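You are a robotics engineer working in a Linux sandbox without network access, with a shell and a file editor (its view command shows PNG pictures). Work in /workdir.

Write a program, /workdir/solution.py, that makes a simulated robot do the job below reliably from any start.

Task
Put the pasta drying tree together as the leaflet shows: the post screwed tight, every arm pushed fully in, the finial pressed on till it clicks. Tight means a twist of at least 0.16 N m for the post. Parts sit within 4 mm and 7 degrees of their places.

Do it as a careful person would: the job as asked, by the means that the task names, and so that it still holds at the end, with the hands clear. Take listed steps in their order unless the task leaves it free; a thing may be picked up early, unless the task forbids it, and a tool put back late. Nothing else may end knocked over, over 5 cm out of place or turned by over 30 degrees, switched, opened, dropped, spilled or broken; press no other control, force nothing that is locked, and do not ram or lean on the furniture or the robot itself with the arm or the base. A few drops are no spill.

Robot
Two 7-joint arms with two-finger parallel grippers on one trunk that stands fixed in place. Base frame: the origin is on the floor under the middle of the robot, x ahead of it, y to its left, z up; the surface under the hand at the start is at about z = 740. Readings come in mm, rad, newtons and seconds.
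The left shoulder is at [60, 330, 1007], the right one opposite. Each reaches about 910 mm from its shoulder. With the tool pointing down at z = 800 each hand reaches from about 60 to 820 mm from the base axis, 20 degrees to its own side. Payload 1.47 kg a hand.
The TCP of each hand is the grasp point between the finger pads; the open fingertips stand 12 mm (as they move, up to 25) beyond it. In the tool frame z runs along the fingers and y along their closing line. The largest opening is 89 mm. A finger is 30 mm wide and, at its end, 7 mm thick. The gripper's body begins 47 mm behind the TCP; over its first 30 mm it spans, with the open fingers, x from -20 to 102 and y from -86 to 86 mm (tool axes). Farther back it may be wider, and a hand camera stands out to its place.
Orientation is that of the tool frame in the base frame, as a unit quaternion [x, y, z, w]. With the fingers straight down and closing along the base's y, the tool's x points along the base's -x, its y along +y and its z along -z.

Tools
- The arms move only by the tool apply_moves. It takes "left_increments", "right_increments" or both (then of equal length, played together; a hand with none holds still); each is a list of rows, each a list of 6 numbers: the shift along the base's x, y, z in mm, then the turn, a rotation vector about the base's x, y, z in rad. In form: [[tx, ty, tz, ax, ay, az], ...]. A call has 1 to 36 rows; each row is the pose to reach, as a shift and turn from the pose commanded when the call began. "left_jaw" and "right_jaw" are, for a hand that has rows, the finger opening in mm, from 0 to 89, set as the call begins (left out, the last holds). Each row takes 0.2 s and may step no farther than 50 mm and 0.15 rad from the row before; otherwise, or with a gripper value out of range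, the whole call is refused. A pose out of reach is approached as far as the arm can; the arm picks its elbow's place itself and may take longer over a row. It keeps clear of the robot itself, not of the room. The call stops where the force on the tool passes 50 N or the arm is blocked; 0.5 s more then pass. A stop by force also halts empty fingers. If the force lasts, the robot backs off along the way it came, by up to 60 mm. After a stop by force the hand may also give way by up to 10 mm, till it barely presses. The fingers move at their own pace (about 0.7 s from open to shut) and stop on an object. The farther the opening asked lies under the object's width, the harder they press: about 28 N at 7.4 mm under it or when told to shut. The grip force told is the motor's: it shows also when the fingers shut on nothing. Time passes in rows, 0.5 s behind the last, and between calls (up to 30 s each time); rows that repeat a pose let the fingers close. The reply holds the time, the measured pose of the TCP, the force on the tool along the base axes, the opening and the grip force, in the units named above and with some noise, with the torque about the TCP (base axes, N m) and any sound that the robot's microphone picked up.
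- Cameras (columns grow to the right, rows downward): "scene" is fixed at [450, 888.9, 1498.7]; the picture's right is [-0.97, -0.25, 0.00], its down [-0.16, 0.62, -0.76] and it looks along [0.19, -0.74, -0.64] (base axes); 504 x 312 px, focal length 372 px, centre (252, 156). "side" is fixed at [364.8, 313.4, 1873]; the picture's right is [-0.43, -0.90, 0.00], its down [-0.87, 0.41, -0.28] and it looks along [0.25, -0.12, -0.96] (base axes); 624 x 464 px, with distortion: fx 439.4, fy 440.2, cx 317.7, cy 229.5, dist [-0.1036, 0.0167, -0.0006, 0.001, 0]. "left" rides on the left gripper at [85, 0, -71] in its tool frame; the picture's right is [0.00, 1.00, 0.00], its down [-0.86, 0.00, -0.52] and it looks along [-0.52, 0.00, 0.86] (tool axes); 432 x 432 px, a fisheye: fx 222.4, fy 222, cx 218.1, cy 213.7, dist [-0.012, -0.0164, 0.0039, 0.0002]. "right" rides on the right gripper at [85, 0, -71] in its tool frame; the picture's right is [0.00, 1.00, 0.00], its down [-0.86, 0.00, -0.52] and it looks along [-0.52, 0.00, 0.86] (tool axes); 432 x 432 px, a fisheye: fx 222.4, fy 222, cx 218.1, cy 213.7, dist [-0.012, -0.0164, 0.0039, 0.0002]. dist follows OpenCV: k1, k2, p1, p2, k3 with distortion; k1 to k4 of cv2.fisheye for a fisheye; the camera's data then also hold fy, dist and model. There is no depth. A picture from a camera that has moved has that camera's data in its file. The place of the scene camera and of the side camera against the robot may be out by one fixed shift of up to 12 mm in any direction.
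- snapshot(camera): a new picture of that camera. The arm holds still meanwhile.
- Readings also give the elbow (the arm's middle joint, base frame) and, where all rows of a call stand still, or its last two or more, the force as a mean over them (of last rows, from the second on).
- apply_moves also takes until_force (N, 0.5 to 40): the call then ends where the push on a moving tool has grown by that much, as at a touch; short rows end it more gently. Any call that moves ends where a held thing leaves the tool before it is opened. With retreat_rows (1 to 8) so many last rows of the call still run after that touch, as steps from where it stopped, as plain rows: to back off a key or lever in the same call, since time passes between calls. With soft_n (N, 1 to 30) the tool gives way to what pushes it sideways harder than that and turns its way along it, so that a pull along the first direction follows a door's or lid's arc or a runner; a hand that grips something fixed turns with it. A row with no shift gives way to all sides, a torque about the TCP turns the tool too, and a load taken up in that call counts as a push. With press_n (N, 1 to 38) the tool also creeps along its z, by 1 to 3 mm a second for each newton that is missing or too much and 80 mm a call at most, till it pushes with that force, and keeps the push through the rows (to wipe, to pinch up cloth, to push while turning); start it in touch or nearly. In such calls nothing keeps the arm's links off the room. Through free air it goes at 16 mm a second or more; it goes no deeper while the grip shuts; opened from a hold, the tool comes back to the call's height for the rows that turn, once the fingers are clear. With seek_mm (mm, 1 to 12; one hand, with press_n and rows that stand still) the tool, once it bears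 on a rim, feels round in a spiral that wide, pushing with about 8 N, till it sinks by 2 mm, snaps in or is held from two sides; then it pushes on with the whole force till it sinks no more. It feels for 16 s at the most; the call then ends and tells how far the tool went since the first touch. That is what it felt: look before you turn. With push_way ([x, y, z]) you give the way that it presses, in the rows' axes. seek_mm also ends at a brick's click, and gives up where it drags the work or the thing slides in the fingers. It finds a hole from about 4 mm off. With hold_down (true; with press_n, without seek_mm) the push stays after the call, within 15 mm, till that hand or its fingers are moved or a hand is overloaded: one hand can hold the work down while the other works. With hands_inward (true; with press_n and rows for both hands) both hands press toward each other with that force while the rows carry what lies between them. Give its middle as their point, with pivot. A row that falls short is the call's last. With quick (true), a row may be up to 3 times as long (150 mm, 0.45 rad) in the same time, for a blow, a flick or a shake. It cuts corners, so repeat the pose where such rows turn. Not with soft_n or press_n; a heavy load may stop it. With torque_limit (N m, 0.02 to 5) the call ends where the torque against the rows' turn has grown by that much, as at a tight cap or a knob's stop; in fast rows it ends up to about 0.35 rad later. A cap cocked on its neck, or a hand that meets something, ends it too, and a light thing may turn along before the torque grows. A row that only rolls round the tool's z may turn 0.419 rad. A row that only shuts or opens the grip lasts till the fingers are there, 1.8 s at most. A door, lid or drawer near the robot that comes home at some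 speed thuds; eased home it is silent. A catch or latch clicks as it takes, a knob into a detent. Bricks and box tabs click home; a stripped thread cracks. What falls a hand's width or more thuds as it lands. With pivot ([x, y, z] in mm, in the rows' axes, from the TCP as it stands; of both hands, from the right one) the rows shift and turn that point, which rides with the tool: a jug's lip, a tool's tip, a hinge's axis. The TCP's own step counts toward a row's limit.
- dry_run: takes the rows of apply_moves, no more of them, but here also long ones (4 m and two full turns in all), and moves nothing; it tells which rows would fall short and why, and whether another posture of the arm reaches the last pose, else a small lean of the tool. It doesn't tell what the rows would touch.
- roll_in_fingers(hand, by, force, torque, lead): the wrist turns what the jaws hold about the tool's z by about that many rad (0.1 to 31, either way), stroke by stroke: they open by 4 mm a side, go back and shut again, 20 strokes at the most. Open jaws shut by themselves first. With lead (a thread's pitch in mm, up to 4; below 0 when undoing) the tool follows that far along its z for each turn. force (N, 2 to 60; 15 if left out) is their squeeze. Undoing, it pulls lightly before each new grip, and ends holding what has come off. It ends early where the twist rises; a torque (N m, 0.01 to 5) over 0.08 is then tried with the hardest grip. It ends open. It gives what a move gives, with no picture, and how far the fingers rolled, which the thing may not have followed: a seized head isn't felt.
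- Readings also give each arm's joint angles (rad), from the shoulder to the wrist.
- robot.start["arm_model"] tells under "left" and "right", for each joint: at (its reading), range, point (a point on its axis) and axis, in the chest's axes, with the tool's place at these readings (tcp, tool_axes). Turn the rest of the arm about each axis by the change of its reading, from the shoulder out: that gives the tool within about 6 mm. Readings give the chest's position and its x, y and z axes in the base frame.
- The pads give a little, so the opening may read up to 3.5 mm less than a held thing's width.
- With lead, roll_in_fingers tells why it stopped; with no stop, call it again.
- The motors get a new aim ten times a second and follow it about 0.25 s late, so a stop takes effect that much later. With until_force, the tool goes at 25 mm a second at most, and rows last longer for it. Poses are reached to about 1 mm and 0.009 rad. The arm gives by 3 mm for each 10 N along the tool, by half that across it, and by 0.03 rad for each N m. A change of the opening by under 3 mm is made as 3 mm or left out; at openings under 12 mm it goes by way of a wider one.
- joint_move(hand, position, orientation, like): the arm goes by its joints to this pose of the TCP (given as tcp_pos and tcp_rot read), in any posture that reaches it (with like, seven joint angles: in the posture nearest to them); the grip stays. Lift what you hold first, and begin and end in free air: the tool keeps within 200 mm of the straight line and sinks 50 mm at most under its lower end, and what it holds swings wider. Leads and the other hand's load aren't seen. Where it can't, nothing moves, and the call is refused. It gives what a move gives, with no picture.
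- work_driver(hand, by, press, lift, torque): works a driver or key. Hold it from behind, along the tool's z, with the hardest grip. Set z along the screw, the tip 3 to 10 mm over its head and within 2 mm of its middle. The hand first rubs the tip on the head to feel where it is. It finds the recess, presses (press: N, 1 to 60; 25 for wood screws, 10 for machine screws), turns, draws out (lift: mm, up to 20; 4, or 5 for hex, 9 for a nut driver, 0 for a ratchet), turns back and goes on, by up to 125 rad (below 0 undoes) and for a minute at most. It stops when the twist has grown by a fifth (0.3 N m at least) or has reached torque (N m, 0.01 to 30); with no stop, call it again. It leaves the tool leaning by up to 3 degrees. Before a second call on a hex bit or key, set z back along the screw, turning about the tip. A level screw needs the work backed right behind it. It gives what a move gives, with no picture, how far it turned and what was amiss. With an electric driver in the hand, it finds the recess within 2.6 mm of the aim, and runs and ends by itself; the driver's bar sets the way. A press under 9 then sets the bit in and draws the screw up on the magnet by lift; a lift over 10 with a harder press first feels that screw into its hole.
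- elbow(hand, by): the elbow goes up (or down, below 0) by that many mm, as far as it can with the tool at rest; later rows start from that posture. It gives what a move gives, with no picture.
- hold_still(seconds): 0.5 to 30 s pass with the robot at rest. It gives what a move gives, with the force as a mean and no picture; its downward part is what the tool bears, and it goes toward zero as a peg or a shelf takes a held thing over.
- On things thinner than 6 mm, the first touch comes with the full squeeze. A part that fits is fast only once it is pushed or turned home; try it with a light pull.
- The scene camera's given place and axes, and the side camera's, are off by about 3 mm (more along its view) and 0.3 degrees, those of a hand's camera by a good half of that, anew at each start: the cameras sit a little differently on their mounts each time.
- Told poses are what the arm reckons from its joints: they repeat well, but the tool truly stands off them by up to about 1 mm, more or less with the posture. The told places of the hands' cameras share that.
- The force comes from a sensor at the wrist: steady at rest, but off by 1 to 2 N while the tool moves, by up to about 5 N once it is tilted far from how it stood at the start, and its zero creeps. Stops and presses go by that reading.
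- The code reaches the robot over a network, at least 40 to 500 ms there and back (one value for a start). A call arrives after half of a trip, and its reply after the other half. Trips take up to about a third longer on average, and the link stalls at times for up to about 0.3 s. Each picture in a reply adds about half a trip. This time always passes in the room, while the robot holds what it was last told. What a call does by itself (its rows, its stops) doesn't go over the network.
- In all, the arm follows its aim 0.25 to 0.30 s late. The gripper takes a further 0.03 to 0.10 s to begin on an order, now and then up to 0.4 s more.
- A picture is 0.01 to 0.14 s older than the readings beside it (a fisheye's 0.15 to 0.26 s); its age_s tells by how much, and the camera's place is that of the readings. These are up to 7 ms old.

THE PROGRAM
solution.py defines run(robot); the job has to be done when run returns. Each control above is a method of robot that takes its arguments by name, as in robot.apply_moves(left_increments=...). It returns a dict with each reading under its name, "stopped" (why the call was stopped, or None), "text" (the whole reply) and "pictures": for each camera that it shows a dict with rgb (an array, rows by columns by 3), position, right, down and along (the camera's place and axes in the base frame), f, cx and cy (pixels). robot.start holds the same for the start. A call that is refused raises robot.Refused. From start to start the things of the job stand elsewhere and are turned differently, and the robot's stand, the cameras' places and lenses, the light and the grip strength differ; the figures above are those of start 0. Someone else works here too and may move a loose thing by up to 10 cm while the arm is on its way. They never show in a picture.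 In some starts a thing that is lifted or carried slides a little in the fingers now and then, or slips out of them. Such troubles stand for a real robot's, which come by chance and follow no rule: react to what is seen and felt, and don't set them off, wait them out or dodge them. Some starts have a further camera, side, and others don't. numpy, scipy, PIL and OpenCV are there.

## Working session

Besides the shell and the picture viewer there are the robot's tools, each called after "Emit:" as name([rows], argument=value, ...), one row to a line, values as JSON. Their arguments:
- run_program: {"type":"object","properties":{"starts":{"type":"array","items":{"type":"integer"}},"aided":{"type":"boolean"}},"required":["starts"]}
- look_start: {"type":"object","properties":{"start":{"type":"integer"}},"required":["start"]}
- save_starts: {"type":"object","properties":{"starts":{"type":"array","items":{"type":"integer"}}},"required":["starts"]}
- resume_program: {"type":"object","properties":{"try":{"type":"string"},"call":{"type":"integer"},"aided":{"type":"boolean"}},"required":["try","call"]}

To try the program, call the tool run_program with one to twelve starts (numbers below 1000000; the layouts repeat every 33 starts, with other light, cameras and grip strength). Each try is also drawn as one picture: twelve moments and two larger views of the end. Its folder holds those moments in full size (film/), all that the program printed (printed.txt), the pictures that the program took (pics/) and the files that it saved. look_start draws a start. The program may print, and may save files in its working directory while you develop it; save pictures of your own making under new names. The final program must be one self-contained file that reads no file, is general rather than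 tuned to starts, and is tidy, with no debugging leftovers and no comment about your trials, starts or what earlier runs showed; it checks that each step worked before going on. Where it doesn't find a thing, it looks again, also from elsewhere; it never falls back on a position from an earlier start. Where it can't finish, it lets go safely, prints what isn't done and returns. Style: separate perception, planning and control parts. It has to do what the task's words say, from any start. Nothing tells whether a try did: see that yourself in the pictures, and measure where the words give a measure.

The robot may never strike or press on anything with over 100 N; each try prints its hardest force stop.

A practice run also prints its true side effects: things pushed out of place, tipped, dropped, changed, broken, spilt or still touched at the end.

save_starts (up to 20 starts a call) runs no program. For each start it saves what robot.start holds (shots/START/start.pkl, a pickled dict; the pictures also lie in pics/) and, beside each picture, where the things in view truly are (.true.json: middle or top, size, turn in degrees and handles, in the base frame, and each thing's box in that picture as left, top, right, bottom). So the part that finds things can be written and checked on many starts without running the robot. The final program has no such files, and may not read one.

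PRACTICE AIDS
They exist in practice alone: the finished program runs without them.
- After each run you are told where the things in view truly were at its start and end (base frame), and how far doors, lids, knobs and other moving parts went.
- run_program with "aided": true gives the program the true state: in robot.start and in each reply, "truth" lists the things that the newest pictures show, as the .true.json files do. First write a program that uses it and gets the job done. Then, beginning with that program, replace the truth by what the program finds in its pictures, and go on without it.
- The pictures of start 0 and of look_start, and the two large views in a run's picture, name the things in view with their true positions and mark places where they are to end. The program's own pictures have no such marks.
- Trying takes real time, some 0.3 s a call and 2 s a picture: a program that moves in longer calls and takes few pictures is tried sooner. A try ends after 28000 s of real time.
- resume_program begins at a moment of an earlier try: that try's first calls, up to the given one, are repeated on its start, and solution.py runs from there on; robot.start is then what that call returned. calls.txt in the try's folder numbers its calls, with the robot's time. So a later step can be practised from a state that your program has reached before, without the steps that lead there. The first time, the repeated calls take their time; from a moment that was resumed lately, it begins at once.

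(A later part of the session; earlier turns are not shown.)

```bash
cd /workdir && cat src/a_model.py src/b_perception.py
```

```text
"""Assemble a wooden pasta drying tree with a two-armed robot.

The program has five parts: the model of the kit and the gripper, perception,
planning, control, and the job itself. Lengths are in mm, angles in rad, and
places in the robot's base frame unless a name says otherwise.
"""
import copy
import heapq
import itertools
from collections import Counter
from dataclasses import dataclass, replace

import cv2
import numpy as np
from scipy.spatial.distance import cdist
from scipy.spatial.transform import Rotation

# =============================================================================
# Model: geometry helpers, the kit and the gripper
# =============================================================================

X, Y, UP = np.eye(3)
SIDES = ("left", "right")


class Setback(Exception):
    """A step did not work out; it may be tried again."""


def unit(vector):
    vector = np.asarray(vector, float)
    return vector / (np.linalg.norm(vector, axis=-1, keepdims=True) + 1e-12)


def length(vector):
    return np.linalg.norm(vector, axis=-1)


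def wrap(angle):
    return (angle + np.pi) % (2 * np.pi) - np.pi


def ramp(value, low, high):
    return np.clip((value - low) / (high - low), 0.0, 1.0)


def level(heading):
    """The horizontal unit vector with this heading."""
    return np.stack([np.cos(heading), np.sin(heading), np.zeros_like(heading)], -1)


def heading_of(vector):
    return np.arctan2(vector[..., 1], vector[..., 0])


def at_height(point, z):
    return np.array([point[0], point[1], z])


def turn(vector):
    return Rotation.from_rotvec(vector).as_matrix()


def turn_vector(rotation):
    return Rotation.from_matrix(rotation).as_rotvec()


def turn_onto(start, goal):
    """The shortest rotation that takes one direction to another."""
    normal = np.cross(start, goal)
    return turn(unit(normal) * np.arctan2(length(normal), start @ goal))


def frame(z, y):
    """The rotation with this z axis and a y axis as near to y as may be."""
    x, z = np.broadcast_arrays(unit(np.cross(y, z)), unit(z))
    return np.stack([x, np.cross(z, x), z], -1)


def pointing(heading, tilt):
    """A hand that leans from straight down toward its camera's heading (or away, below 0)."""
    return frame(level(heading) * np.sin(tilt) - UP * np.cos(tilt), level(heading - np.pi / 2))


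@dataclass(frozen=True, eq=False)
class Pose:
    """Where a turned part is: the middle of its foot and the direction of its axis."""
    foot: np.ndarray
    axis: np.ndarray

    def point(self, along):
        return self.foot + np.multiply.outer(along, self.axis)

    def moved(self, rotation, shift):
        return Pose(rotation @ self.foot + shift, rotation @ self.axis)

    def seen_from(self, rotation, origin):
        return Pose(rotation.T @ (self.foot - origin), rotation.T @ self.axis)

    def shifted(self, shift):
        return Pose(self.foot + shift, self.axis)

    def turned(self, vector, along):
        """The pose after a turn about a point of the axis."""
        axis = turn(vector) @ self.axis
        return Pose(self.point(along) - along * axis, axis)

    def reversed(self, span):
        return Pose(self.point(span), -self.axis)

    @property
    def upright(self):
        return self.axis[2] > 0.9

    @property
    def rotation(self):
        return frame(self.axis, Y if self.upright else UP)


class Shape:
    """A turned part, made of convex pieces that are each a list of (height, radius)."""

    def __init__(self, name, colour, *pieces, body=None):
        self.name, self.colour = name, colour
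        self.pieces = [np.array(piece, float) for piece in pieces]
        self.length, self.radius = np.vstack(self.pieces).max(0)
        self.body = body or self.length     # the length that looks the same end for end

    def radius_at(self, along):
        return np.max([np.interp(along, *piece.T, left=0, right=0) for piece in self.pieces], 0)

    def clouds(self, pose):
        """For each piece, points whose convex hull it is."""
        angles = np.linspace(0, 2 * np.pi, 96 if self.radius > 50 else 48, endpoint=False)
        ring = level(angles) @ turn_onto(UP if pose.axis[2] > 0 else -UP, pose.axis).T
        return [np.vstack([pose.point(along) + radius * ring for along, radius in piece])
                for piece in self.pieces]


TABLE = 740.0
BASE = Shape("base", "pale", [(4, 95), (21, 95), (26, 89)])
POST = Shape("post", "pale", [(0, 21), (16, 21), (22, 18)], [(22, 18), (88, 18)],
             [(88, 18), (94, 21), (110, 21)], [(110, 11), (131, 11), (134, 8)], body=110)
HEAD = Shape("head", "dark", [(0, 21), (162, 21)], [(162, 5), (172, 5)], body=162)
FINIAL = Shape("finial", "pale", [(0, 15), (4.5, 15)],
               [(12.5, 10.3), (17, 14.2), (21, 15.7), (24, 16), (27, 15.5), (30, 13.8), (33, 10.6), (36, 4)])
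DOWEL = Shape("arm", "pale", [(0, 4.5), (1.5, 6), (158.5, 6), (160, 4.5)])
FITTED_DOWEL = Shape("arm", "pale", [(30, 6), (158.5, 6), (160, 4.5)])      # what stands out of the head

BASE_TOP = TABLE + 26
SHOULDER = BASE_TOP + 110            # of the screwed-in post; the head stands on it
HEAD_TOP = SHOULDER + 162
THREAD_TURNS, THREAD_LENGTH = 4, 5.0
STUD_LENGTH, TENON_LENGTH, PEG_LENGTH = 12.0, 24.0, 10.0
HOLE_HEIGHTS = 35.5 + 16.0 * np.arange(8)           # over the head's foot
HOLE_ANGLES = np.radians(135.0) * np.arange(8)      # from the lowest hole
HOLE_RADIUS, HOLE_DEPTH = 6.5, 30.0
ARM_START = HEAD.radius - HOLE_DEPTH                # inner end of a fitted arm, from the axis
ARM_DROOP = 0.033                                   # of a fitted arm, by the play in its hole
REST_HEIGHT = TABLE + 20                            # of an arm's axis on its rest
LEAFLET_WIDTH, LEAFLET_HEIGHT, LEAFLET_LEAN = 420.0, 265.0, 134.0

# How each part can rest: the height of its middle and whether it lies. The usual way comes first.
RESTING = {
    BASE: [(TABLE + 13, False)],
    HEAD: [(TABLE + 86, False), (TABLE + 21, True)],
    POST: [(TABLE + 21, True), (TABLE + 67, False)],
    DOWEL: [(REST_HEIGHT, True), (TABLE + 6, True), (BASE_TOP + 6, True)],
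    FINIAL: [(TABLE + 18, False), (TABLE + 16, True), (BASE_TOP + 18, False), (BASE_TOP + 16, True)],
}

FINGER_WIDTH, FINGER_THICKNESS = 30.0, 7.0
CAMERA_IN_TOOL = np.array([85.0, 0.0, -71.0])
CAMERA_TILT = np.radians(31)         # of a hand whose camera looks straight down


def fingertip(opening):
    """How far the fingertips stand beyond the TCP; they swing on links as they shut."""
    return np.sqrt(55.0 ** 2 - (opening / 2 - 9) ** 2) - 30.0


def finger_balls(opening):
    """Balls (x, y, z, radius) in the tool frame that cover the fingers and their links."""
    y, z = opening / 2, fingertip(opening)
    one = [(x, y + 3.5, z - 3.5, 3.5) for x in (-12, -4, 4, 12)]
    one += [(x, y + 6, z - back, 6) for x in (-9.5, 0, 9.5) for back in (13, 23, 33)]
    one += [(0, y + 14, z - 46, 14), (0, y + 26, z - 61, 16), (0, y / 2 + 36, z / 2 - 76, 18)]
    return np.vstack([one, np.multiply(one, (1, -1, 1, 1))])


BODY_BALLS = np.array([(0, y, -64, 22) for y in (-36, -12, 12, 36)]
                      + [(0, -24, -102, 40), (0, 24, -102, 40), (0, 0, -145, 48)], float)
CAMERA_BALLS = np.array([(86, 0, -78, 23), (66, 0, -106, 14), (48, 0, -124, 14)], float)


def hand_balls(opening):
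    return np.vstack([finger_balls(opening), BODY_BALLS, CAMERA_BALLS])


def part_balls(shape, pose):
    along = np.linspace(shape.radius, shape.length - shape.radius, int(shape.length / shape.radius / 1.5) + 1)
    return np.column_stack([pose.point(along), np.full(len(along), 1.2 * shape.radius)])


def place_balls(balls, rotation, position):
    """Balls of the tool frame in the base frame; the poses may be stacked."""
    centres = balls[:, :3] @ np.swapaxes(rotation, -1, -2) + position[..., None, :]
    return np.concatenate([centres, np.broadcast_to(balls[:, 3:], centres.shape[:-1] + (1,))], -1)


@dataclass(frozen=True, eq=False)
class Solid:
    """A box (three half sizes) or a cylinder about its z (radius, half length), with the room it needs."""
    centre: np.ndarray
    rotation: np.ndarray
    half: tuple
    room: float

    def gap(self, balls):
        local = (balls[..., :3] - self.centre) @ self.rotation
        if len(self.half) == 2:
            local = np.stack([length(local[..., :2]), local[..., 2]], -1)
        over = np.abs(local) - self.half
        return length(np.maximum(over, 0)) + np.minimum(over.max(-1), 0) - balls[..., 3] - self.room


@dataclass(eq=False)
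class Part:
    shape: Shape
    pose: Pose = None               # None while its place is not known
    state: str = "loose"            # or "held", or "fitted"
    hole: int = None                # of a fitted arm
    astray: bool = False            # whether it may rest in an unusual way
    doubted: bool = False           # whether a close look has failed to find it at its place

    def lose(self):
        self.state, self.pose, self.hole, self.astray = "loose", None, None, True

    @property
    def middle(self):
        return self.pose.point(self.shape.length / 2)

    def clouds(self):
        return (self.shape if self.hole is None else FITTED_DOWEL).clouds(self.pose)

    def solids(self, room):
        return [Solid(self.pose.point((piece[0, 0] + piece[-1, 0]) / 2), self.pose.rotation,
                      (piece[:, 1].max(), (piece[-1, 0] - piece[0, 0]) / 2), room)
                for piece in self.shape.pieces]


class World:
    """What is known of the table and the things on it."""

    def __init__(self):
        self.front, self.wall, self.slope = 300.0, 950.0, 0.0
        self.leaflet = None
        self.base, self.post, self.head, self.finial = (Part(shape) for shape in (BASE, POST, HEAD, FINIAL))
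        self.arms = [Part(DOWEL) for _ in HOLE_HEIGHTS]
        self.slots = []             # poses of arms on the rests, also of those taken since
        self.hole_heading = None    # of the lowest hole in the fitted head

    @property
    def kit(self):
        return [self.base, self.head, self.post, *self.arms, self.finial]

    def parts(self, *states):
        return [part for part in self.kit if part.state in states and part.pose is not None]

    def tree(self):
        return [self.base] + self.parts("fitted")

    def fitted_arms(self):
        return [arm for arm in self.arms if arm.state == "fitted"]

    def loose_top(self):
        """The height over which a hand passes anything loose, wherever that has been put."""
        return TABLE + (185 if self.head.state == "loose" else 75)

    def on_axis(self, z):
        return at_height(self.base.pose.foot, z)

    def arm_pose(self, hole, heading=None):
        """The pose of an arm that is fully in this hole, as the head stands or while the hole has this heading."""
        heading = self.hole_heading + HOLE_ANGLES[hole] if heading is None else heading
        return Pose(self.on_axis(SHOULDER + HOLE_HEIGHTS[hole]) + ARM_START * level(heading), level(heading))

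    def place_tree(self, middle):
        """Put the base here, and with it all that is fitted to it."""
        self.base.pose = Pose(at_height(middle, TABLE), UP)
        for part, z in ((self.post, BASE_TOP), (self.head, SHOULDER), (self.finial, HEAD_TOP)):
            if part.state == "fitted":
                part.pose = Pose(self.on_axis(z), UP)
        self.turn_head(self.hole_heading)

    def turn_head(self, hole_heading):
        self.hole_heading = hole_heading
        for arm in self.fitted_arms():
            seat = self.arm_pose(arm.hole)
            arm.pose = Pose(seat.foot, unit(seat.axis - ARM_DROOP * UP))

    def inside_table(self, spots):
        """How far spots are from the table's front edge and from the wall."""
        x = spots[..., 0] - self.slope * spots[..., 1]
        return np.minimum(x - self.front, self.wall - x)

    def rests(self):
        solids = []
        for slot in self.slots:
            rotation, middle = frame(UP, np.cross(UP, slot.axis)), slot.point(DOWEL.length / 2)
            solids.append(Solid(at_height(middle, TABLE), rotation, (56, 24, 5), 0.5))
            solids += [Solid(at_height(middle + side * slot.axis, TABLE), rotation, (7, 24, 21), 1.5)
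                       for side in (-56, 56)]
        return solids

    def furniture(self):
        solids = [Solid(np.array([self.wall + 500, 0, TABLE]), turn(-np.arctan(self.slope) * UP),
                        (500, 2000, 2000), 25)]
        if self.leaflet is not None:
            edge, heading = self.leaflet
            rise = LEAFLET_LEAN * level(heading) + LEAFLET_HEIGHT * UP
            rotation = frame(rise, level(heading + np.pi / 2))
            solids.append(Solid(edge + rise / 2 + 50 * rotation[:, 0], rotation,
                                (50, LEAFLET_WIDTH / 2, length(rise) / 2), 10))
        return solids


# =============================================================================
# Perception
# =============================================================================

class View:
    """One picture: its projection, its colour classes, and what is hidden in it."""

    def __init__(self, picture, mount_error=0.0):
        left, _, right = np.linalg.svd(np.array([picture[key] for key in ("right", "down", "along")], float))
        self.axes = left @ right
        self.position = np.array(picture["position"], float) + mount_error
        self.focal = np.array([picture["f"], picture.get("fy", picture["f"])])
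        self.centre = np.array([picture["cx"], picture["cy"]]) - 0.5
        self.fisheye = picture.get("model") == "fisheye"
        self.dist = np.array(picture.get("dist", np.zeros(5)), float)
        rgb = picture["rgb"].astype(np.float32) + 2
        self.clear = np.ones(rgb.shape[:2], np.float32)
        if self.fisheye:
            rows, columns = np.indices(self.clear.shape)
            self.clear[np.hypot(columns - self.centre[0], rows - self.centre[1]) > 1.1 * self.focal[0]] = 0
        self.maps = self.colour_maps(rgb)

    @staticmethod
    def colour_maps(rgb):
        """Colour measures relative to the table, which is the greenest large thing in view."""
        smooth = cv2.GaussianBlur(rgb, (0, 0), 0.7)
        tint = np.log(smooth[..., ::2] / smooth[..., 1:2])
        lit = (smooth[..., 1] > 35) & (smooth.max(-1) < 250)
        tints, greens = tint[lit][::5], smooth[lit][::5, 1]
        like = tints.sum(1) <= np.percentile(tints.sum(1), 15)
        for _ in range(4):
            table = np.median(tints[like], 0)
            distance = length(tints - table)
            like = distance <= max(0.08, distance.min())
        table_green = np.median(greens[like])
        red, blue = np.moveaxis(tint - table, -1, 0)
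        light = np.log(smooth[..., 1] / table_green)
        warm = red - blue
        dark = ramp(warm, 0.4, 0.6) * ramp(light, -0.3, -0.6) * ramp(red, 0.25, 0.4)
        ground = ramp(warm, 0.28, 0.14) * ramp(red, 0.13, 0.07)
        maps = {
            "pale": ramp(warm, 0.14, 0.28) * ramp(red, 0.07, 0.15) * ramp(light, -1.3, -0.9) * (1 - dark),
< truncated lines 370-692 >
..."
    spots = grid((550, 1000), (-600, 601), 6.0).reshape(-1, 2)
    middles = np.column_stack([spots, np.full(len(spots), TABLE)])
    half, lean = LEAFLET_WIDTH / 2, LEAFLET_LEAN / LEAFLET_HEIGHT
    across = np.linspace(-half + 12, half - 12, 13)
    sheet = np.array([(lean * z, y, z) for y in across for z in (10, 30)])
    before = np.array([(-12, y, 0) for y in across])
    beside = np.array([(lean * 8, y, 8) for y in (-half - 14, half + 14)])

    def whiteness(points):
        readings = [view.read("white", view.project(points)) for view in views]
        return sum(value * seen for value, seen in readings) / (sum(seen for _, seen in readings) + 0.05)

    middles = middles[(whiteness(middles + (5, 0, 10)) > 0.4) & (whiteness(middles - 15 * X) < 0.6)]
    best = (0.3, None)
    for heading in np.radians(np.arange(-25, 25.1, 1.5)) if len(middles) else ():
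        on, front, ends = (whiteness(middles[:, None] + probes @ turn(heading * UP).T).mean(1)
                           for probes in (sheet, before, beside))
        score = on * (1 - front) * (1 - 0.9 * ends)
        if score.max() > best[0]:
            best = (score.max(), (middles[score.argmax()], heading))
    return best[1]


def head_surface(pose, angles, heights):
    """Points on the upright head, and the surface's normals there."""
    normals = level(angles) @ turn_onto(UP, pose.axis).T
    return pose.point(heights) + HEAD.radius * normals, normals


def find_hole_pattern(view, pose):
    """The heading of the head's lowest hole, and how far it stands out from the other headings."""
    step = np.radians(2.5)
    angles, heights = np.meshgrid(np.arange(144) * step, np.arange(18.0, 160.0))
    points, normals = head_surface(pose, angles, heights)
    shade, seen = view.read("shade", view.project(points))
    seen &= (unit(view.position - points) * normals).sum(-1) > 0.25
    shade = np.ma.array(shade, mask=~seen)
    # The grain runs lengthwise, so each line of the surface is measured against its own trend.
    shade -= np.ma.median(shade, 0)
    trend = np.ma.median(shade, 1)
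    rows = ~np.ma.getmaskarray(trend)
    if rows.sum() < 30:
        return 0.0, 0.0
    shade -= np.polyval(np.polyfit(heights[rows, 0], trend[rows], 2), heights)
    marked = ramp(np.abs(shade.filled(0)), 0.1, 0.3) - 0.35 * seen
    mouths = np.zeros(angles.shape)
    for height, angle in zip(HOLE_HEIGHTS, HOLE_ANGLES):
        mouths += np.hypot(heights - height, HEAD.radius * wrap(angles - angle)) < HOLE_RADIUS
    scores = np.array([(marked * np.roll(mouths, index, 1)).sum() for index in range(144)])
    best = scores.argmax()
    others = scores[np.abs(wrap((np.arange(144) - best) * step)) > 0.5]
    return best * step, (scores[best] - max(others.max(), 0)) / (mouths.sum() / 8)


def fit_hole(view, pose, hole, heading):
    """A hole's heading and rise against its expected height, from the upper edge of its mouth."""
    around = np.linspace(0, 2 * np.pi, 48, endpoint=False)
    mouth, _ = head_surface(pose, heading + np.arcsin(HOLE_RADIUS * np.cos(around) / HEAD.radius),
                            HOLE_HEIGHTS[hole] + HOLE_RADIUS * np.sin(around))
    upper = np.sin(around) > 0.1

    def contour(view, rotation, shift):
        loop = mouth @ rotation.T + shift
        return loop[upper], view.normals(loop)[1][upper]

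    pivot = pose.point(HOLE_HEIGHTS[hole])
    rotation, shift, share = align([view], contour, pivot, freedom([1.5 * UP], [0.15 * pose.axis]), "shade", 0.08)
    rise = (rotation @ pivot + shift - pivot)[2]
    return heading + turn_vector(rotation) @ pose.axis, rise, share


def find_arm_pattern(views, world):
    """The heading of the head's lowest hole from the arms fitted so far, and how well each arm shows."""
    headings = np.radians(np.arange(0, 360, 1.5))
    scores = []
    for arm in world.fitted_arms():
        outward = level(headings + HOLE_ANGLES[arm.hole])
        middles = world.on_axis(arm.pose.foot[2]) + (ARM_START + DOWEL.length / 2) * outward
        scores.append(match(views, DOWEL, middles, outward))
    best = np.argmax(np.mean(scores, 0) - 0.04 * np.abs(wrap(headings - world.hole_heading)))
    return headings[best], np.array(scores)[:, best]


class Eyes:
    """Takes pictures, and keeps what is known of the world true to them."""

    def __init__(self, robot, hands, world):
        self.robot, self.hands, self.world = robot, hands, world

    def hand_view(self, hand, picture=None):
        view = View(picture or hand.picture(), hand.rotation @ hand.mount_error)
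        own = np.vstack([finger_balls(hand.opening), BODY_BALLS])
        view.hide_balls(np.vstack([place_balls(own, hand.rotation, hand.position), hand.other.balls()]))
        return view

    def fixed_view(self, camera):
        view = View(self.robot.snapshot(camera=camera)["pictures"][camera])
        view.hide_balls(np.vstack([hand.balls() for hand in self.hands]))
        return view

    def apart(self, views, part):
        """The views with the known parts hidden that would be taken for this one or stand before it."""
        world = self.world
        for hand in self.hands:
            if hand.part:
                hand.part.pose = hand.held_pose

        def layers(view):
            before = part.pose is None
            for other in sorted(world.parts("loose", "fitted", "held"), key=lambda other: (
                    other.state == "held", other is not world.base,
                    -length((other.middle - view.position)[:2]).round(1), other.middle[2])):
                hide = other is not part and (before or other.shape.colour == part.shape.colour)
                before |= other is part
                yield from ((cloud, hide) for cloud in other.clouds())

        return [view.masked(layers(view)) for view in views]

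    def learn_room(self):
        """From the lookouts: how the hands' cameras sit, and where the table and the leaflet are."""
        start, views = self.robot.start, []
        for hand in self.hands:
            picture = hand.picture()
            shots = [(picture, hand.rotation, hand.position, hand.opening)]
            if hand.side in start["pictures"]:
                shots.append((start["pictures"][hand.side],
                              Rotation.from_quat(start[hand.side + "_tcp_rot"]).as_matrix(),
                              np.array(start[hand.side + "_tcp_pos"]), start[hand.side + "_gripper_width"]))
            error, share = find_mount_error(shots)
            if share > 0.3:
                hand.mount_error = error
            views.append(self.hand_view(hand, picture))
        self.world.front, self.world.wall, self.world.slope = find_table_edges(views)
        self.world.leaflet = find_leaflet(views)
        return views

    def colours(self, views, part):
        """How much of a part's colour shows at those points of its axis that are in sight."""
        points = part.pose.point(np.linspace(0.1, 0.9, 12) * part.shape.length)
        readings = [view.read(part.shape.colour, view.project(points)) for view in self.apart(views, part)]
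        return np.concatenate([colour[seen] for colour, seen in readings])

    def shows(self, view, part):
        """Whether enough of a part's outline is in sight to measure it."""
        view = self.apart([view], part)[0]
        return view.edges(part.shape.colour + " edge", *view.contour(part.clouds()), 7, 0)[2].mean() > 0.15

    def is_gone(self, views, part):
        colours = self.colours(views, part)
        return len(colours) > 3 and colours.mean() < 0.5

    def confirm(self, views):
        """Forget the places of parts that are seen not to be there."""
        world = self.world
        for part in world.parts("loose"):
            score = match(self.apart(views, part), part.shape, part.middle[None], part.pose.axis[None])[0]
            if part.doubted or (score < 0.45 and self.is_gone(views, part)):
                part.pose, part.doubted = None, False
        if world.base.pose is None:
            for part in world.parts("fitted"):
                part.pose = None

    def search(self, views):
        """Look for the parts whose places are not known; tells whether all are known then."""
        world = self.world
        spots = grid((250, 1200), (-640, 641), 5.0).reshape(-1, 2)
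        spots = spots[world.inside_table(spots) > 0]
        if world.leaflet is not None:
            edge, heading = world.leaflet
            local = (spots - edge[:2]) @ turn(heading * UP)[:2, :2]
            spots = spots[(local[:, 0] < 0) | (np.abs(local[:, 1]) > LEAFLET_WIDTH / 2 + 40)]
        for shape, ways in RESTING.items():
            lost = [part for part in world.kit if part.shape is shape and part.pose is None and part.state == "loose"]
            if lost:
                bare, astray = self.apart(views, lost[0]), any(part.astray for part in lost)
                found = [(score - 0.05 * rank, pose) for rank, way in enumerate(ways if astray else ways[:1])
                         for score, pose in find_parts(bare, shape, spots, *way, len(lost)) if score > 1.15]
                for _, pose in sorted(found, key=lambda item: -item[0]):
                    if lost and self.is_vacant(shape, pose):
                        part = lost.pop()
                        part.astray = astray
                        self.note(part, pose)
        return all(part.pose is not None for part in world.kit)

    def is_vacant(self, shape, pose):
        middle = pose.point(shape.length / 2)
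        ball = np.append(middle, min(shape.radius, 12))
        return all(solid.gap(ball) > (-10 if other.shape is BASE else -4)
                   and (other.shape is not shape or length((other.middle - middle)[:2]) > 15)
                   for other in self.world.parts("loose", "fitted") for solid in other.solids(0))

    def note(self, part, pose):
        world = self.world
        part.pose = pose
        if part is world.base:
            world.place_tree(pose.foot)
        elif part.shape is DOWEL and not part.astray:
            world.slots = [slot for slot in world.slots
                           if length(slot.point(DOWEL.length / 2) - part.middle) > 20] + [pose]

    def find_near(self, view, part, radius):
        """Measure a loose part at or around its last place; tells whether it was found."""
        views, shape = self.apart([view], part), part.shape
        score, share, pose = fit_resting(views, shape, part.pose)
        if share < 0.85:
            spots = part.middle[:2] + grid((-radius, radius + 1), (-radius, radius + 1), 5.0).reshape(-1, 2)
            found = find_parts(views, shape, spots, part.middle[2], not part.pose.upright)
            if found and found[0][0] > score + 0.05:
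                score, pose = found[0]
            if score < 1.1 and share < 0.7:
                return False
        self.note(part, pose.reversed(shape.length) if shape is DOWEL and pose.axis @ part.pose.axis < 0 else pose)
        return True

    def follow(self, view, part):
        """Measure a loose part from close by, and see whether others in view have been moved."""
        if self.shows(view, part) and not self.find_near(view, part, 20):
            part.doubted = True
            raise Setback(f"the {part.shape.name} is not where it was")
        for other in self.world.parts("loose"):
            if other is not part and other.shape is not DOWEL and length(other.middle - view.position) < 420:
                if self.is_gone([view], other):
                    self.find_near(view, other, 120)

    def triangulate(self, views, part):
        """Measure how a part has come to rest."""
        if self.find_near(views[0], part, 35):
            pose, share = fit_in_space(self.apart(views, part), part.shape, part.pose)
            if share > 0.5:
                part.pose = pose

    def measure_held(self, hand, view, touched=False):
        """Measure how a part sits between the pads. A touch has told how far it has slid along its axis."""
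        part, (x, y, z), axis = hand.part, hand.rotation.T, hand.held_pose.axis
        # Of a slim part, one picture cannot tell a slide along its axis from a sag.
        across, pitch = (2.5, 0.04) if part.shape is not DOWEL else (1.0, 0.06) if touched else (0.3, 0.006)
        ways = freedom([(0.3 if touched else 2.5) * axis, 0.4 * y, across * np.cross(axis, y)],
                       [pitch * y, 0.005 * x, 0.005 * z])
        pose, share = fit_part(self.apart([view], part), part.shape, hand.held_pose, ways, hand.position,
                               (-1, 30 if part.shape is DOWEL else np.inf))
        if share > 0.5:
            hand.in_hand = pose.seen_from(hand.rotation, hand.position)

    def measure_head(self, view, ways, above=-1.0):
        """Measure where the fitted head stands, from its outline above this height."""
        head = self.world.head
        pose, share = fit_part(self.apart([view], head), HEAD, head.pose, freedom(ways), span=(above, np.inf))
        if share > 0.45:
            self.world.place_tree(pose.foot)
        elif self.is_gone([view], head):
            self.world.base.doubted = True
            raise Setback("the head is not where it was")

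    def measure_holes(self, view):
        """Find which way the holes of the bare head face; tells whether that was clear."""
        heading, margin = find_hole_pattern(self.apart([view], self.world.head)[0], self.world.head.pose)
        if margin > 0.4:
            self.world.turn_head(heading)
        return margin > 0.4

    def measure_hole(self, view, hole):
        """Measure which way a hole faces; returns how much higher it looks than it should."""
        world = self.world
        heading, rise, share = fit_hole(self.apart([view], world.head)[0], world.head.pose, hole,
                                        world.hole_heading + HOLE_ANGLES[hole])
        if share < 0.5:
            if not world.fitted_arms():
                world.turn_head(None)
            raise Setback("the next hole is not where it should be")
        world.turn_head(heading - HOLE_ANGLES[hole])
        return rise

    def measure_arms(self, views):
        """Find which way the fitted arms point."""
        heading, scores = find_arm_pattern(views, self.world)
        if scores.mean() > 0.2:
            self.world.turn_head(heading)

    def protrusion(self, views, arm):
        """Measure a fitted arm; returns how far it stands out more than it should, or None if it is not there."""
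        ways = freedom([8 * arm.pose.axis, 0.5 * np.cross(UP, arm.pose.axis)], [0.04 * UP])
        pose, share = fit_part(self.apart(views, arm), DOWEL, arm.pose, ways, arm.pose.foot, (HOLE_DEPTH, np.inf))
        if share < 0.4:
            return None if self.is_gone(views, arm) else 0.0
        protrusion = (pose.foot - arm.pose.foot) @ arm.pose.axis
        self.world.turn_head(heading_of(pose.axis) - HOLE_ANGLES[arm.hole])
        return protrusion
```

```bash
cd /workdir && sed -n 40,370p src/b_perception.py
```

```text
        ground = ramp(warm, 0.28, 0.14) * ramp(red, 0.13, 0.07)
        maps = {
            "pale": ramp(warm, 0.14, 0.28) * ramp(red, 0.07, 0.15) * ramp(light, -1.3, -0.9) * (1 - dark),
            "dark": dark,
            "around pale": ground,
            "around dark": 1 - dark,
            "table": ground * ramp(blue, 0.16, 0.09),
            "white": ramp(light, 0.15, 0.35) * ramp(warm, 0.2, 0.1) * ramp(red, 0.02, 0.08),
            "pale edge": (rgb[..., 0] - rgb[..., 2] * np.exp(table[0] - table[1])) / table_green,
            "dark edge": (rgb[..., 0] * np.exp(-table[0]) - 1.8 * rgb[..., 1]) / table_green,
            "gloom": -rgb.mean(-1) / table_green,
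            "shade": -np.log(rgb.mean(-1) + 4),
        }
        return {name: image.astype(np.float32) for name, image in maps.items()}

    def project(self, points):
        x, y, z = np.moveaxis((points - self.position) @ self.axes.T, -1, 0)
        k = self.dist
        if self.fisheye:
            off = np.hypot(x, y) + 1e-9
            angle = np.minimum(np.arctan2(off, z), 1.5)
            a2 = angle * angle
            scale = angle * (1 + a2 * (k[0] + a2 * (k[1] + a2 * (k[2] + a2 * k[3])))) / off
            x, y = x * scale, y * scale
        else:
            x, y = x / np.maximum(z, 1), y / np.maximum(z, 1)
            r2 = np.minimum(x * x + y * y, 1.5)
            scale = 1 + r2 * (k[0] + r2 * (k[1] + r2 * k[4]))
            x, y = (x * scale + 2 * k[2] * x * y + k[3] * (r2 + 2 * x * x),
                    y * scale + 2 * k[3] * x * y + k[2] * (r2 + 2 * y * y))
        return np.stack([x, y], -1) * self.focal + self.centre

    def read(self, name, pixels):
        """A colour measure at these pixels, and whether each of them is in sight."""
        flat = pixels.reshape(-1, 2).astype(np.float32)
        grid = np.resize(flat, (len(flat) // 1024 + 1, 1024, 2))
        value, clear = (cv2.remap(image, grid, None, cv2.INTER_LINEAR).ravel()[:len(flat)]
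                        for image in (self.maps[name], self.clear))
        return value.reshape(pixels.shape[:-1]), clear.reshape(pixels.shape[:-1]) > 0.99

    def pixel_size(self, points):
        return length(points - self.position) / self.focal[0]

    def hide_balls(self, balls):
        distances = length(balls[:, :3] - self.position)
        ahead = (balls[:, :3] - self.position) @ self.axes[2] > 0
        for ball, distance in zip(balls[ahead], distances[ahead]):
            if distance > ball[3]:
                radius = self.focal[0] * np.arcsin(ball[3] / distance) + 2
                cv2.circle(self.clear, tuple(int(v) for v in self.project(ball[:3])), int(radius), 0, -1)

    def masked(self, layers):
        """The same view with more of it hidden. layers: (convex piece, whether to hide it), from back to front."""
        clear = np.ones_like(self.clear)
        for cloud, hide in layers:
            if ((cloud - self.position) @ self.axes[2]).max() > 0:
                loop = np.round(self.project(self.outline(cloud))).astype(np.int32)
                cv2.fillPoly(clear, [loop], float(not hide))
                if hide:
                    cv2.polylines(clear, [loop], True, 0, 2)
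        view = copy.copy(self)
        view.clear = self.clear * clear
        return view

    def outline(self, cloud):
        """Points on the contour of a convex piece, in order and about three pixels apart."""
        rays = unit(cloud - self.position)
        middle = unit(rays.mean(0))
        local = rays @ frame(middle, self.axes[1])
        flat = local[:, :2] / np.maximum(local[:, 2:], 0.05)
        hull = cv2.convexHull(flat.astype(np.float32), returnPoints=False)[:, 0]
        hull = np.append(hull, hull[0])
        run = np.append(0, np.cumsum(length(np.diff(rays[hull], axis=0)))) * self.focal[0]
        stops = np.linspace(0, run[-1], max(24, int(run[-1] / 3)), endpoint=False)
        return np.column_stack([np.interp(stops, run, column) for column in cloud[hull].T])

    def normals(self, loop):
        """The pixels of a closed contour and its outward normals in the picture."""
        pixels = self.project(loop)
        along = unit(np.roll(pixels, -1, 0) - np.roll(pixels, 1, 0))
        normals = along[:, ::-1] * (1, -1)
        return pixels, normals * np.sign(np.sum(normals * (pixels - pixels.mean(0))))

    def contour(self, clouds):
        """Points and normals of the common contour of several convex pieces."""
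        loops = [self.outline(cloud) for cloud in clouds]
        polygons = [self.project(loop).astype(np.float32) for loop in loops]
        points, normals = [], []
        for index, loop in enumerate(loops):
            pixels, outward = self.normals(loop)
            free = [all(cv2.pointPolygonTest(polygon, tuple(pixel), False) < 0
                        for other, polygon in enumerate(polygons) if other != index)
                    for pixel in pixels + 1.5 * outward]
            points.append(loop[free])
            normals.append(outward[free])
        return np.vstack(points), np.vstack(normals)

    def edges(self, name, points, normals, reach, least):
        """How far along each normal a measure drops; whether it does; whether that is in sight."""
        steps = np.arange(-reach - 2.5, reach + 2.6, 0.5)
        pixels = self.project(points)
        along = normals[:, None, ::-1] * (1, -1)
        line = pixels[:, None] + steps[:, None] * normals[:, None]
        value, clear = self.read(name, np.stack([line - along, line, line + along]))
        value, clear = value.mean(0), clear.all(0)
        drop = value[:, 3:-7] - value[:, 7:-3]
        usable = clear[:, :-10] & clear[:, 5:-5] & clear[:, 10:]
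        best = np.argmax(drop * usable * np.exp(-0.5 * (steps[5:-5] / reach) ** 2), 1)
        rows = np.arange(len(points))
        window = best[:, None] + np.arange(11)
        slope = np.maximum(-np.diff(value[rows[:, None], window]), 0) ** 2 + 1e-12
        offsets = (slope * (steps[window[:, 1:]] - 0.25)).sum(1) / slope.sum(1)
        in_sight = usable[:, usable.shape[1] // 2]
        return offsets, in_sight & usable[rows, best] & (drop[rows, best] > least), in_sight


def freedom(shifts=(), turns=()):
    """The ways in which a fit may move a thing: vectors as long as the spread expected."""
    return np.array([np.append(v, np.zeros(3)) for v in shifts] + [np.append(np.zeros(3), v) for v in turns])


def align(views, contour, pivot, ways, measure, least=0.06, reaches=(7, 4, 2.5, 2.5), swell=0.7):
    """Move a contour onto the edges in the views; blur may swell or shrink it by some pixels.

    contour(view, rotation, shift) gives its points and normals after a rigid move.
    Returns the move, and the share of the contour in sight that then lies on edges.
    """
    amounts = np.zeros(len(ways) + 1)

    def move():
        step = amounts[:-1] @ ways
        rotation = turn(step[3:])
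        return rotation, pivot + step[:3] - rotation @ pivot

    for reach in reaches:
        slopes, errors, in_sight = [], [], 0
        for view in views:
            points, normals = contour(view, *move())
            offsets, found, seen = view.edges(measure, points, normals, reach, least)
            in_sight += seen.sum()
            points, normals = points[found], normals[found]
            drift = ways[:, None, :3] + np.cross(ways[:, None, 3:], points - pivot)
            flow = (view.project(points + 1e-3 * drift) - view.project(points)) / 1e-3
            slopes.append(np.column_stack([(flow * normals).sum(-1).T, np.full(len(points), swell)]))
            errors.append(offsets[found] - swell * amounts[-1])
        slopes, errors = np.vstack(slopes), np.concatenate(errors)
        step = np.zeros(len(amounts))
        for scale in np.geomspace(reach, max(0.5, reach / 6), 8):
            weights = 0.5 / (1 + ((errors - slopes @ step) / scale) ** 2) ** 2
            step = np.linalg.solve(slopes.T * weights @ slopes + np.eye(len(amounts)),
                                   slopes.T * weights @ errors - amounts)
        amounts += step
    agreeing = (np.abs(errors - slopes @ step) < 1.2).sum()
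    return *move(), agreeing / in_sight if agreeing >= 10 else 0.0


def fit_part(views, shape, pose, ways, pivot=None, span=(-np.inf, np.inf)):
    """A part's pose refined on its outline within a span of its length, and the share that bears it out."""
    def contour(view, *move):
        moved = pose.moved(*move)
        points, normals = view.contour(shape.clouds(moved))
        along = (points - moved.foot) @ moved.axis
        within = (along > span[0]) & (along < span[1])
        return points[within], normals[within]

    pivot = pose.point(shape.length / 2) if pivot is None else pivot
    reach = np.clip(7 / min(view.pixel_size(pivot) for view in views), 7, 14)
    rotation, shift, share = align(views, contour, pivot, ways, shape.colour + " edge",
                                   reaches=(reach, 0.6 * reach, 3.5, 2.5, 2.5))
    return pose.moved(rotation, shift), share


def fit_resting(views, shape, pose):
    """Refine a part that keeps its height and its slope, trying it end for end too; gives a score of up to 2."""
    poses, fits = [pose], []
    if shape is not DOWEL and not pose.upright:
        poses += [pose.reversed(span) for span in sorted({shape.body, shape.length})]
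    for pose in poses:
        pose, share = fit_part(views, shape, pose, freedom([10 * X, 10 * Y], [] if pose.upright else [0.15 * UP]))
        fits.append((share + match(views, shape, pose.point(shape.length / 2)[None], pose.axis[None])[0], share, pose))
    return max(fits, key=lambda fit: fit[0])


def fit_in_space(views, shape, pose):
    """Refine a part whose height and slope are in doubt from two views; gives the share that bears it out too."""
    fits, middle = [], pose.point(shape.length / 2)
    ray = middle - views[0].position
    slopes = [] if pose.upright else [0.1 * UP, 0.12 * unit(np.cross(UP, pose.axis))]
    for height in TABLE + shape.radius + np.arange(0, 40, 7) if slopes else [middle[2]]:
        start = pose.shifted(ray * (height - middle[2]) / ray[2])
        fits.append(fit_part(views, shape, start, freedom(8 * np.eye(3), slopes)))
    pose, share = max(fits, key=lambda fit: fit[1])
    middle = pose.point(shape.length / 2)
    for height, lying in RESTING[shape]:
        if abs(middle[2] - height) < 2.5 and lying != pose.upright and (pose.upright or abs(pose.axis[2]) < 0.04):
            axis = level(heading_of(pose.axis)) if lying else UP
            pose = Pose(at_height(middle, height) - shape.length / 2 * axis, axis)
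    return pose, share


def find_mount_error(pictures):
    """How far a hand's camera sits from its told place, in the tool frame, from the fingers' outline.

    pictures: (picture, tool rotation, tool position, opening) of an empty, wide open hand.
    """
    views, clouds = [], {}
    for picture, rotation, position, opening in pictures:
        view = View(picture)
        view.position, view.axes = rotation.T @ (view.position - position), view.axes @ rotation
        tip, inner = fingertip(opening), opening / 2 + 0.35
        corners = np.array(list(itertools.product((-FINGER_WIDTH / 2, FINGER_WIDTH / 2),
                                                  (inner, inner + FINGER_THICKNESS), (tip - 30, tip))))
        views.append(view)
        clouds[view] = [corners, corners * (1, -1, 1)]

    def contour(view, _, shift):
        points, normals = view.contour([cloud + shift for cloud in clouds[view]])
        keep = points[:, 2] - shift[2] > np.where(points[:, 0] - shift[0] < 0, -8, 6)
        return points[keep], normals[keep]

    _, shift, share = align(views, contour, np.zeros(3), freedom(3 * np.eye(3)), "gloom", 0.1,
                            reaches=(12, 8, 4, 2.5, 2.5), swell=0)
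    return -shift, share


def match(views, shape, middles, axes):
    """How well the colours bear out a part at each of many poses: 1 at best."""
    slender = shape.length > 3 * shape.radius
    half = shape.length / 2
    stations = np.linspace(-half + 5, half - 5, 8) if slender else np.zeros(1)
    angles = np.linspace(0, np.pi, 5 if slender else 9)[1:-1]
    total, weight, most = 0.0, 1e-6, 0.0
    for view in views:
        sight = unit(middles - view.position)
        across = unit(np.cross(axes, sight))
        ahead, cap = np.cross(sight, across), np.cross(axes, across)
        cap *= np.sign((cap * ahead).sum(-1, keepdims=True))
        rim, outward, depth = [], [], []
        for station, side in itertools.product(stations, (-1, 1)):
            radius = shape.radius_at(half + station)
            rim.append(middles + station * axes + side * radius * across)
            outward.append(side * across)
            depth.append(min(radius, 9))
        for angle, end in itertools.product(angles, (-1, 1)):
            radius = shape.radius_at(half + end * (half - 5))
            rim.append(middles + end * (half - 2) * axes
                       + radius * (np.cos(angle) * across + end * np.sin(angle) * cap))
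            outward.append(np.cos(angle) * across + end * np.sin(angle) * ahead)
            depth.append(min(radius, 9))
        rim, outward = np.array(rim), np.array(outward)
        gap = 4 + 1.5 * view.pixel_size(middles)[:, None]
        inner, inner_seen = view.read(shape.colour, view.project(rim - np.array(depth)[:, None, None] * outward))
        outer, outer_seen = view.read("around " + shape.colour, view.project(rim + gap * outward))
        score = ((inner * inner_seen).sum(0) / (inner_seen.sum(0) + 0.3)
                 * (outer * outer_seen).sum(0) / (outer_seen.sum(0) + 0.3))
        seen = (inner_seen & outer_seen).mean(0)
        total, weight, most = total + score * seen ** 2, weight + seen ** 2, np.maximum(most, seen)
    return total / weight * ramp(most, 0.2, 0.55)


def search(views, shape, spots, height, lying, count=1):
    """The best poses, with their scores, of a part whose middle is at this height over one of the spots."""
    middles = np.column_stack([spots, np.full(len(spots), height)])
    coloured = np.zeros(len(middles), bool)
    for view in views:
        value, seen = view.read(shape.colour, view.project(middles))
        coloured |= seen & (value > 0.5)
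    headings = np.radians(np.arange(0, 180 if shape is DOWEL else 360, 6.0)) if lying else np.zeros(1)
    middles = middles[coloured]

    def scores(points, turns):
        return match(views, shape, points, level(turns) if lying else np.tile(UP, (len(points), 1)))

    found = []
    if len(middles):
        rough = np.array([scores(middles, np.full(len(middles), heading)) for heading in headings])
        best, best_heading = rough.max(0), headings[rough.argmax(0)]
        nudges = np.array(list(itertools.product((-3, -1.5, 0, 1.5, 3), (-3, -1.5, 0, 1.5, 3), (0,),
                                                 (-0.06, -0.03, 0, 0.03, 0.06) if lying else (0,))))
        while len(found) < count + 2 and best.max() > 0.15:
            index = best.argmax()
            points, turns = middles[index] + nudges[:, :3], best_heading[index] + nudges[:, 3]
            fine = scores(points, turns)
            pick = np.argmax(fine - 0.002 * length(nudges))
            axis = level(turns[pick]) if lying else UP
            found.append((float(fine[pick]), Pose(points[pick] - shape.length / 2 * axis, axis)))
            offsets = middles - points[pick]
            along = np.clip(offsets @ axis, -shape.length / 2, shape.length / 2)
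            best[length(offsets - along[:, None] * axis) < shape.radius + 8] = 0
    return sorted(found, key=lambda item: -item[0])[:count]


def grid(x_range, y_range, step):
    return np.stack(np.meshgrid(np.arange(*x_range, step), np.arange(*y_range, step), indexing="ij"), -1)


def find_parts(views, shape, spots, height, lying, count=1):
    """Poses of a part, best first, with a score; its middle is at this height over one of the spots."""
    fits = [fit_resting(views, shape, pose)
            for score, pose in search(views, shape, spots, height, lying, count) if score > 0.4]
    return sorted([(score, pose) for score, share, pose in fits if share > 0.35], key=lambda item: -item[0])


def find_table_edges(views):
    """The table's front edge and the wall behind it, as x at y = 0, and their common slope dx/dy."""
    spots = grid((200, 1300), (-360, 361), 6.0)
    points = np.concatenate([spots, np.full(spots.shape[:2] + (1,), TABLE)], -1)
    votes = seen_by = 0
    for view in views:
        value, seen = view.read("table", view.project(points))
        votes, seen_by = votes + value * seen, seen_by + seen
    bare = cv2.blur((votes / np.maximum(seen_by, 1)).astype(np.float32), (1, 3)) > 0.45
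    seen = cv2.erode((seen_by > 0).astype(np.uint8), np.ones((7, 1))) > 0
    rises = np.diff(bare.astype(int), axis=0) * seen[1:]
    edges = []
    for slope in np.linspace(-0.15, 0.15, 31):
        bins = np.round((spots[1:, :, 0] - 3 - slope * spots[1:, :, 1]) / 6).astype(int)
        counts = np.convolve(np.bincount(bins.ravel(), rises.ravel()), (0.7, 1, 0.7), "same")
        xs = 6.0 * np.arange(len(counts))
        front, back = np.argmax(counts * (xs < 600)), np.argmax(-counts * (xs > 750))
        edges.append((counts[front] - counts[back], xs[front], xs[back], slope))
    return max(edges)[1:]


def find_leaflet(views):
    """The middle of the leaflet's lower front edge and the heading toward its back, or None."""
    spots = grid((550, 1000), (-600, 601), 6.0).reshape(-1, 2)
    middles = np.column_stack([spots, np.full(len(spots), TABLE)])
    half, lean = LEAFLET_WIDTH / 2, LEAFLET_LEAN / LEAFLET_HEIGHT
    across = np.linspace(-half + 12, half - 12, 13)
    sheet = np.array([(lean * z, y, z) for y in across for z in (10, 30)])
```

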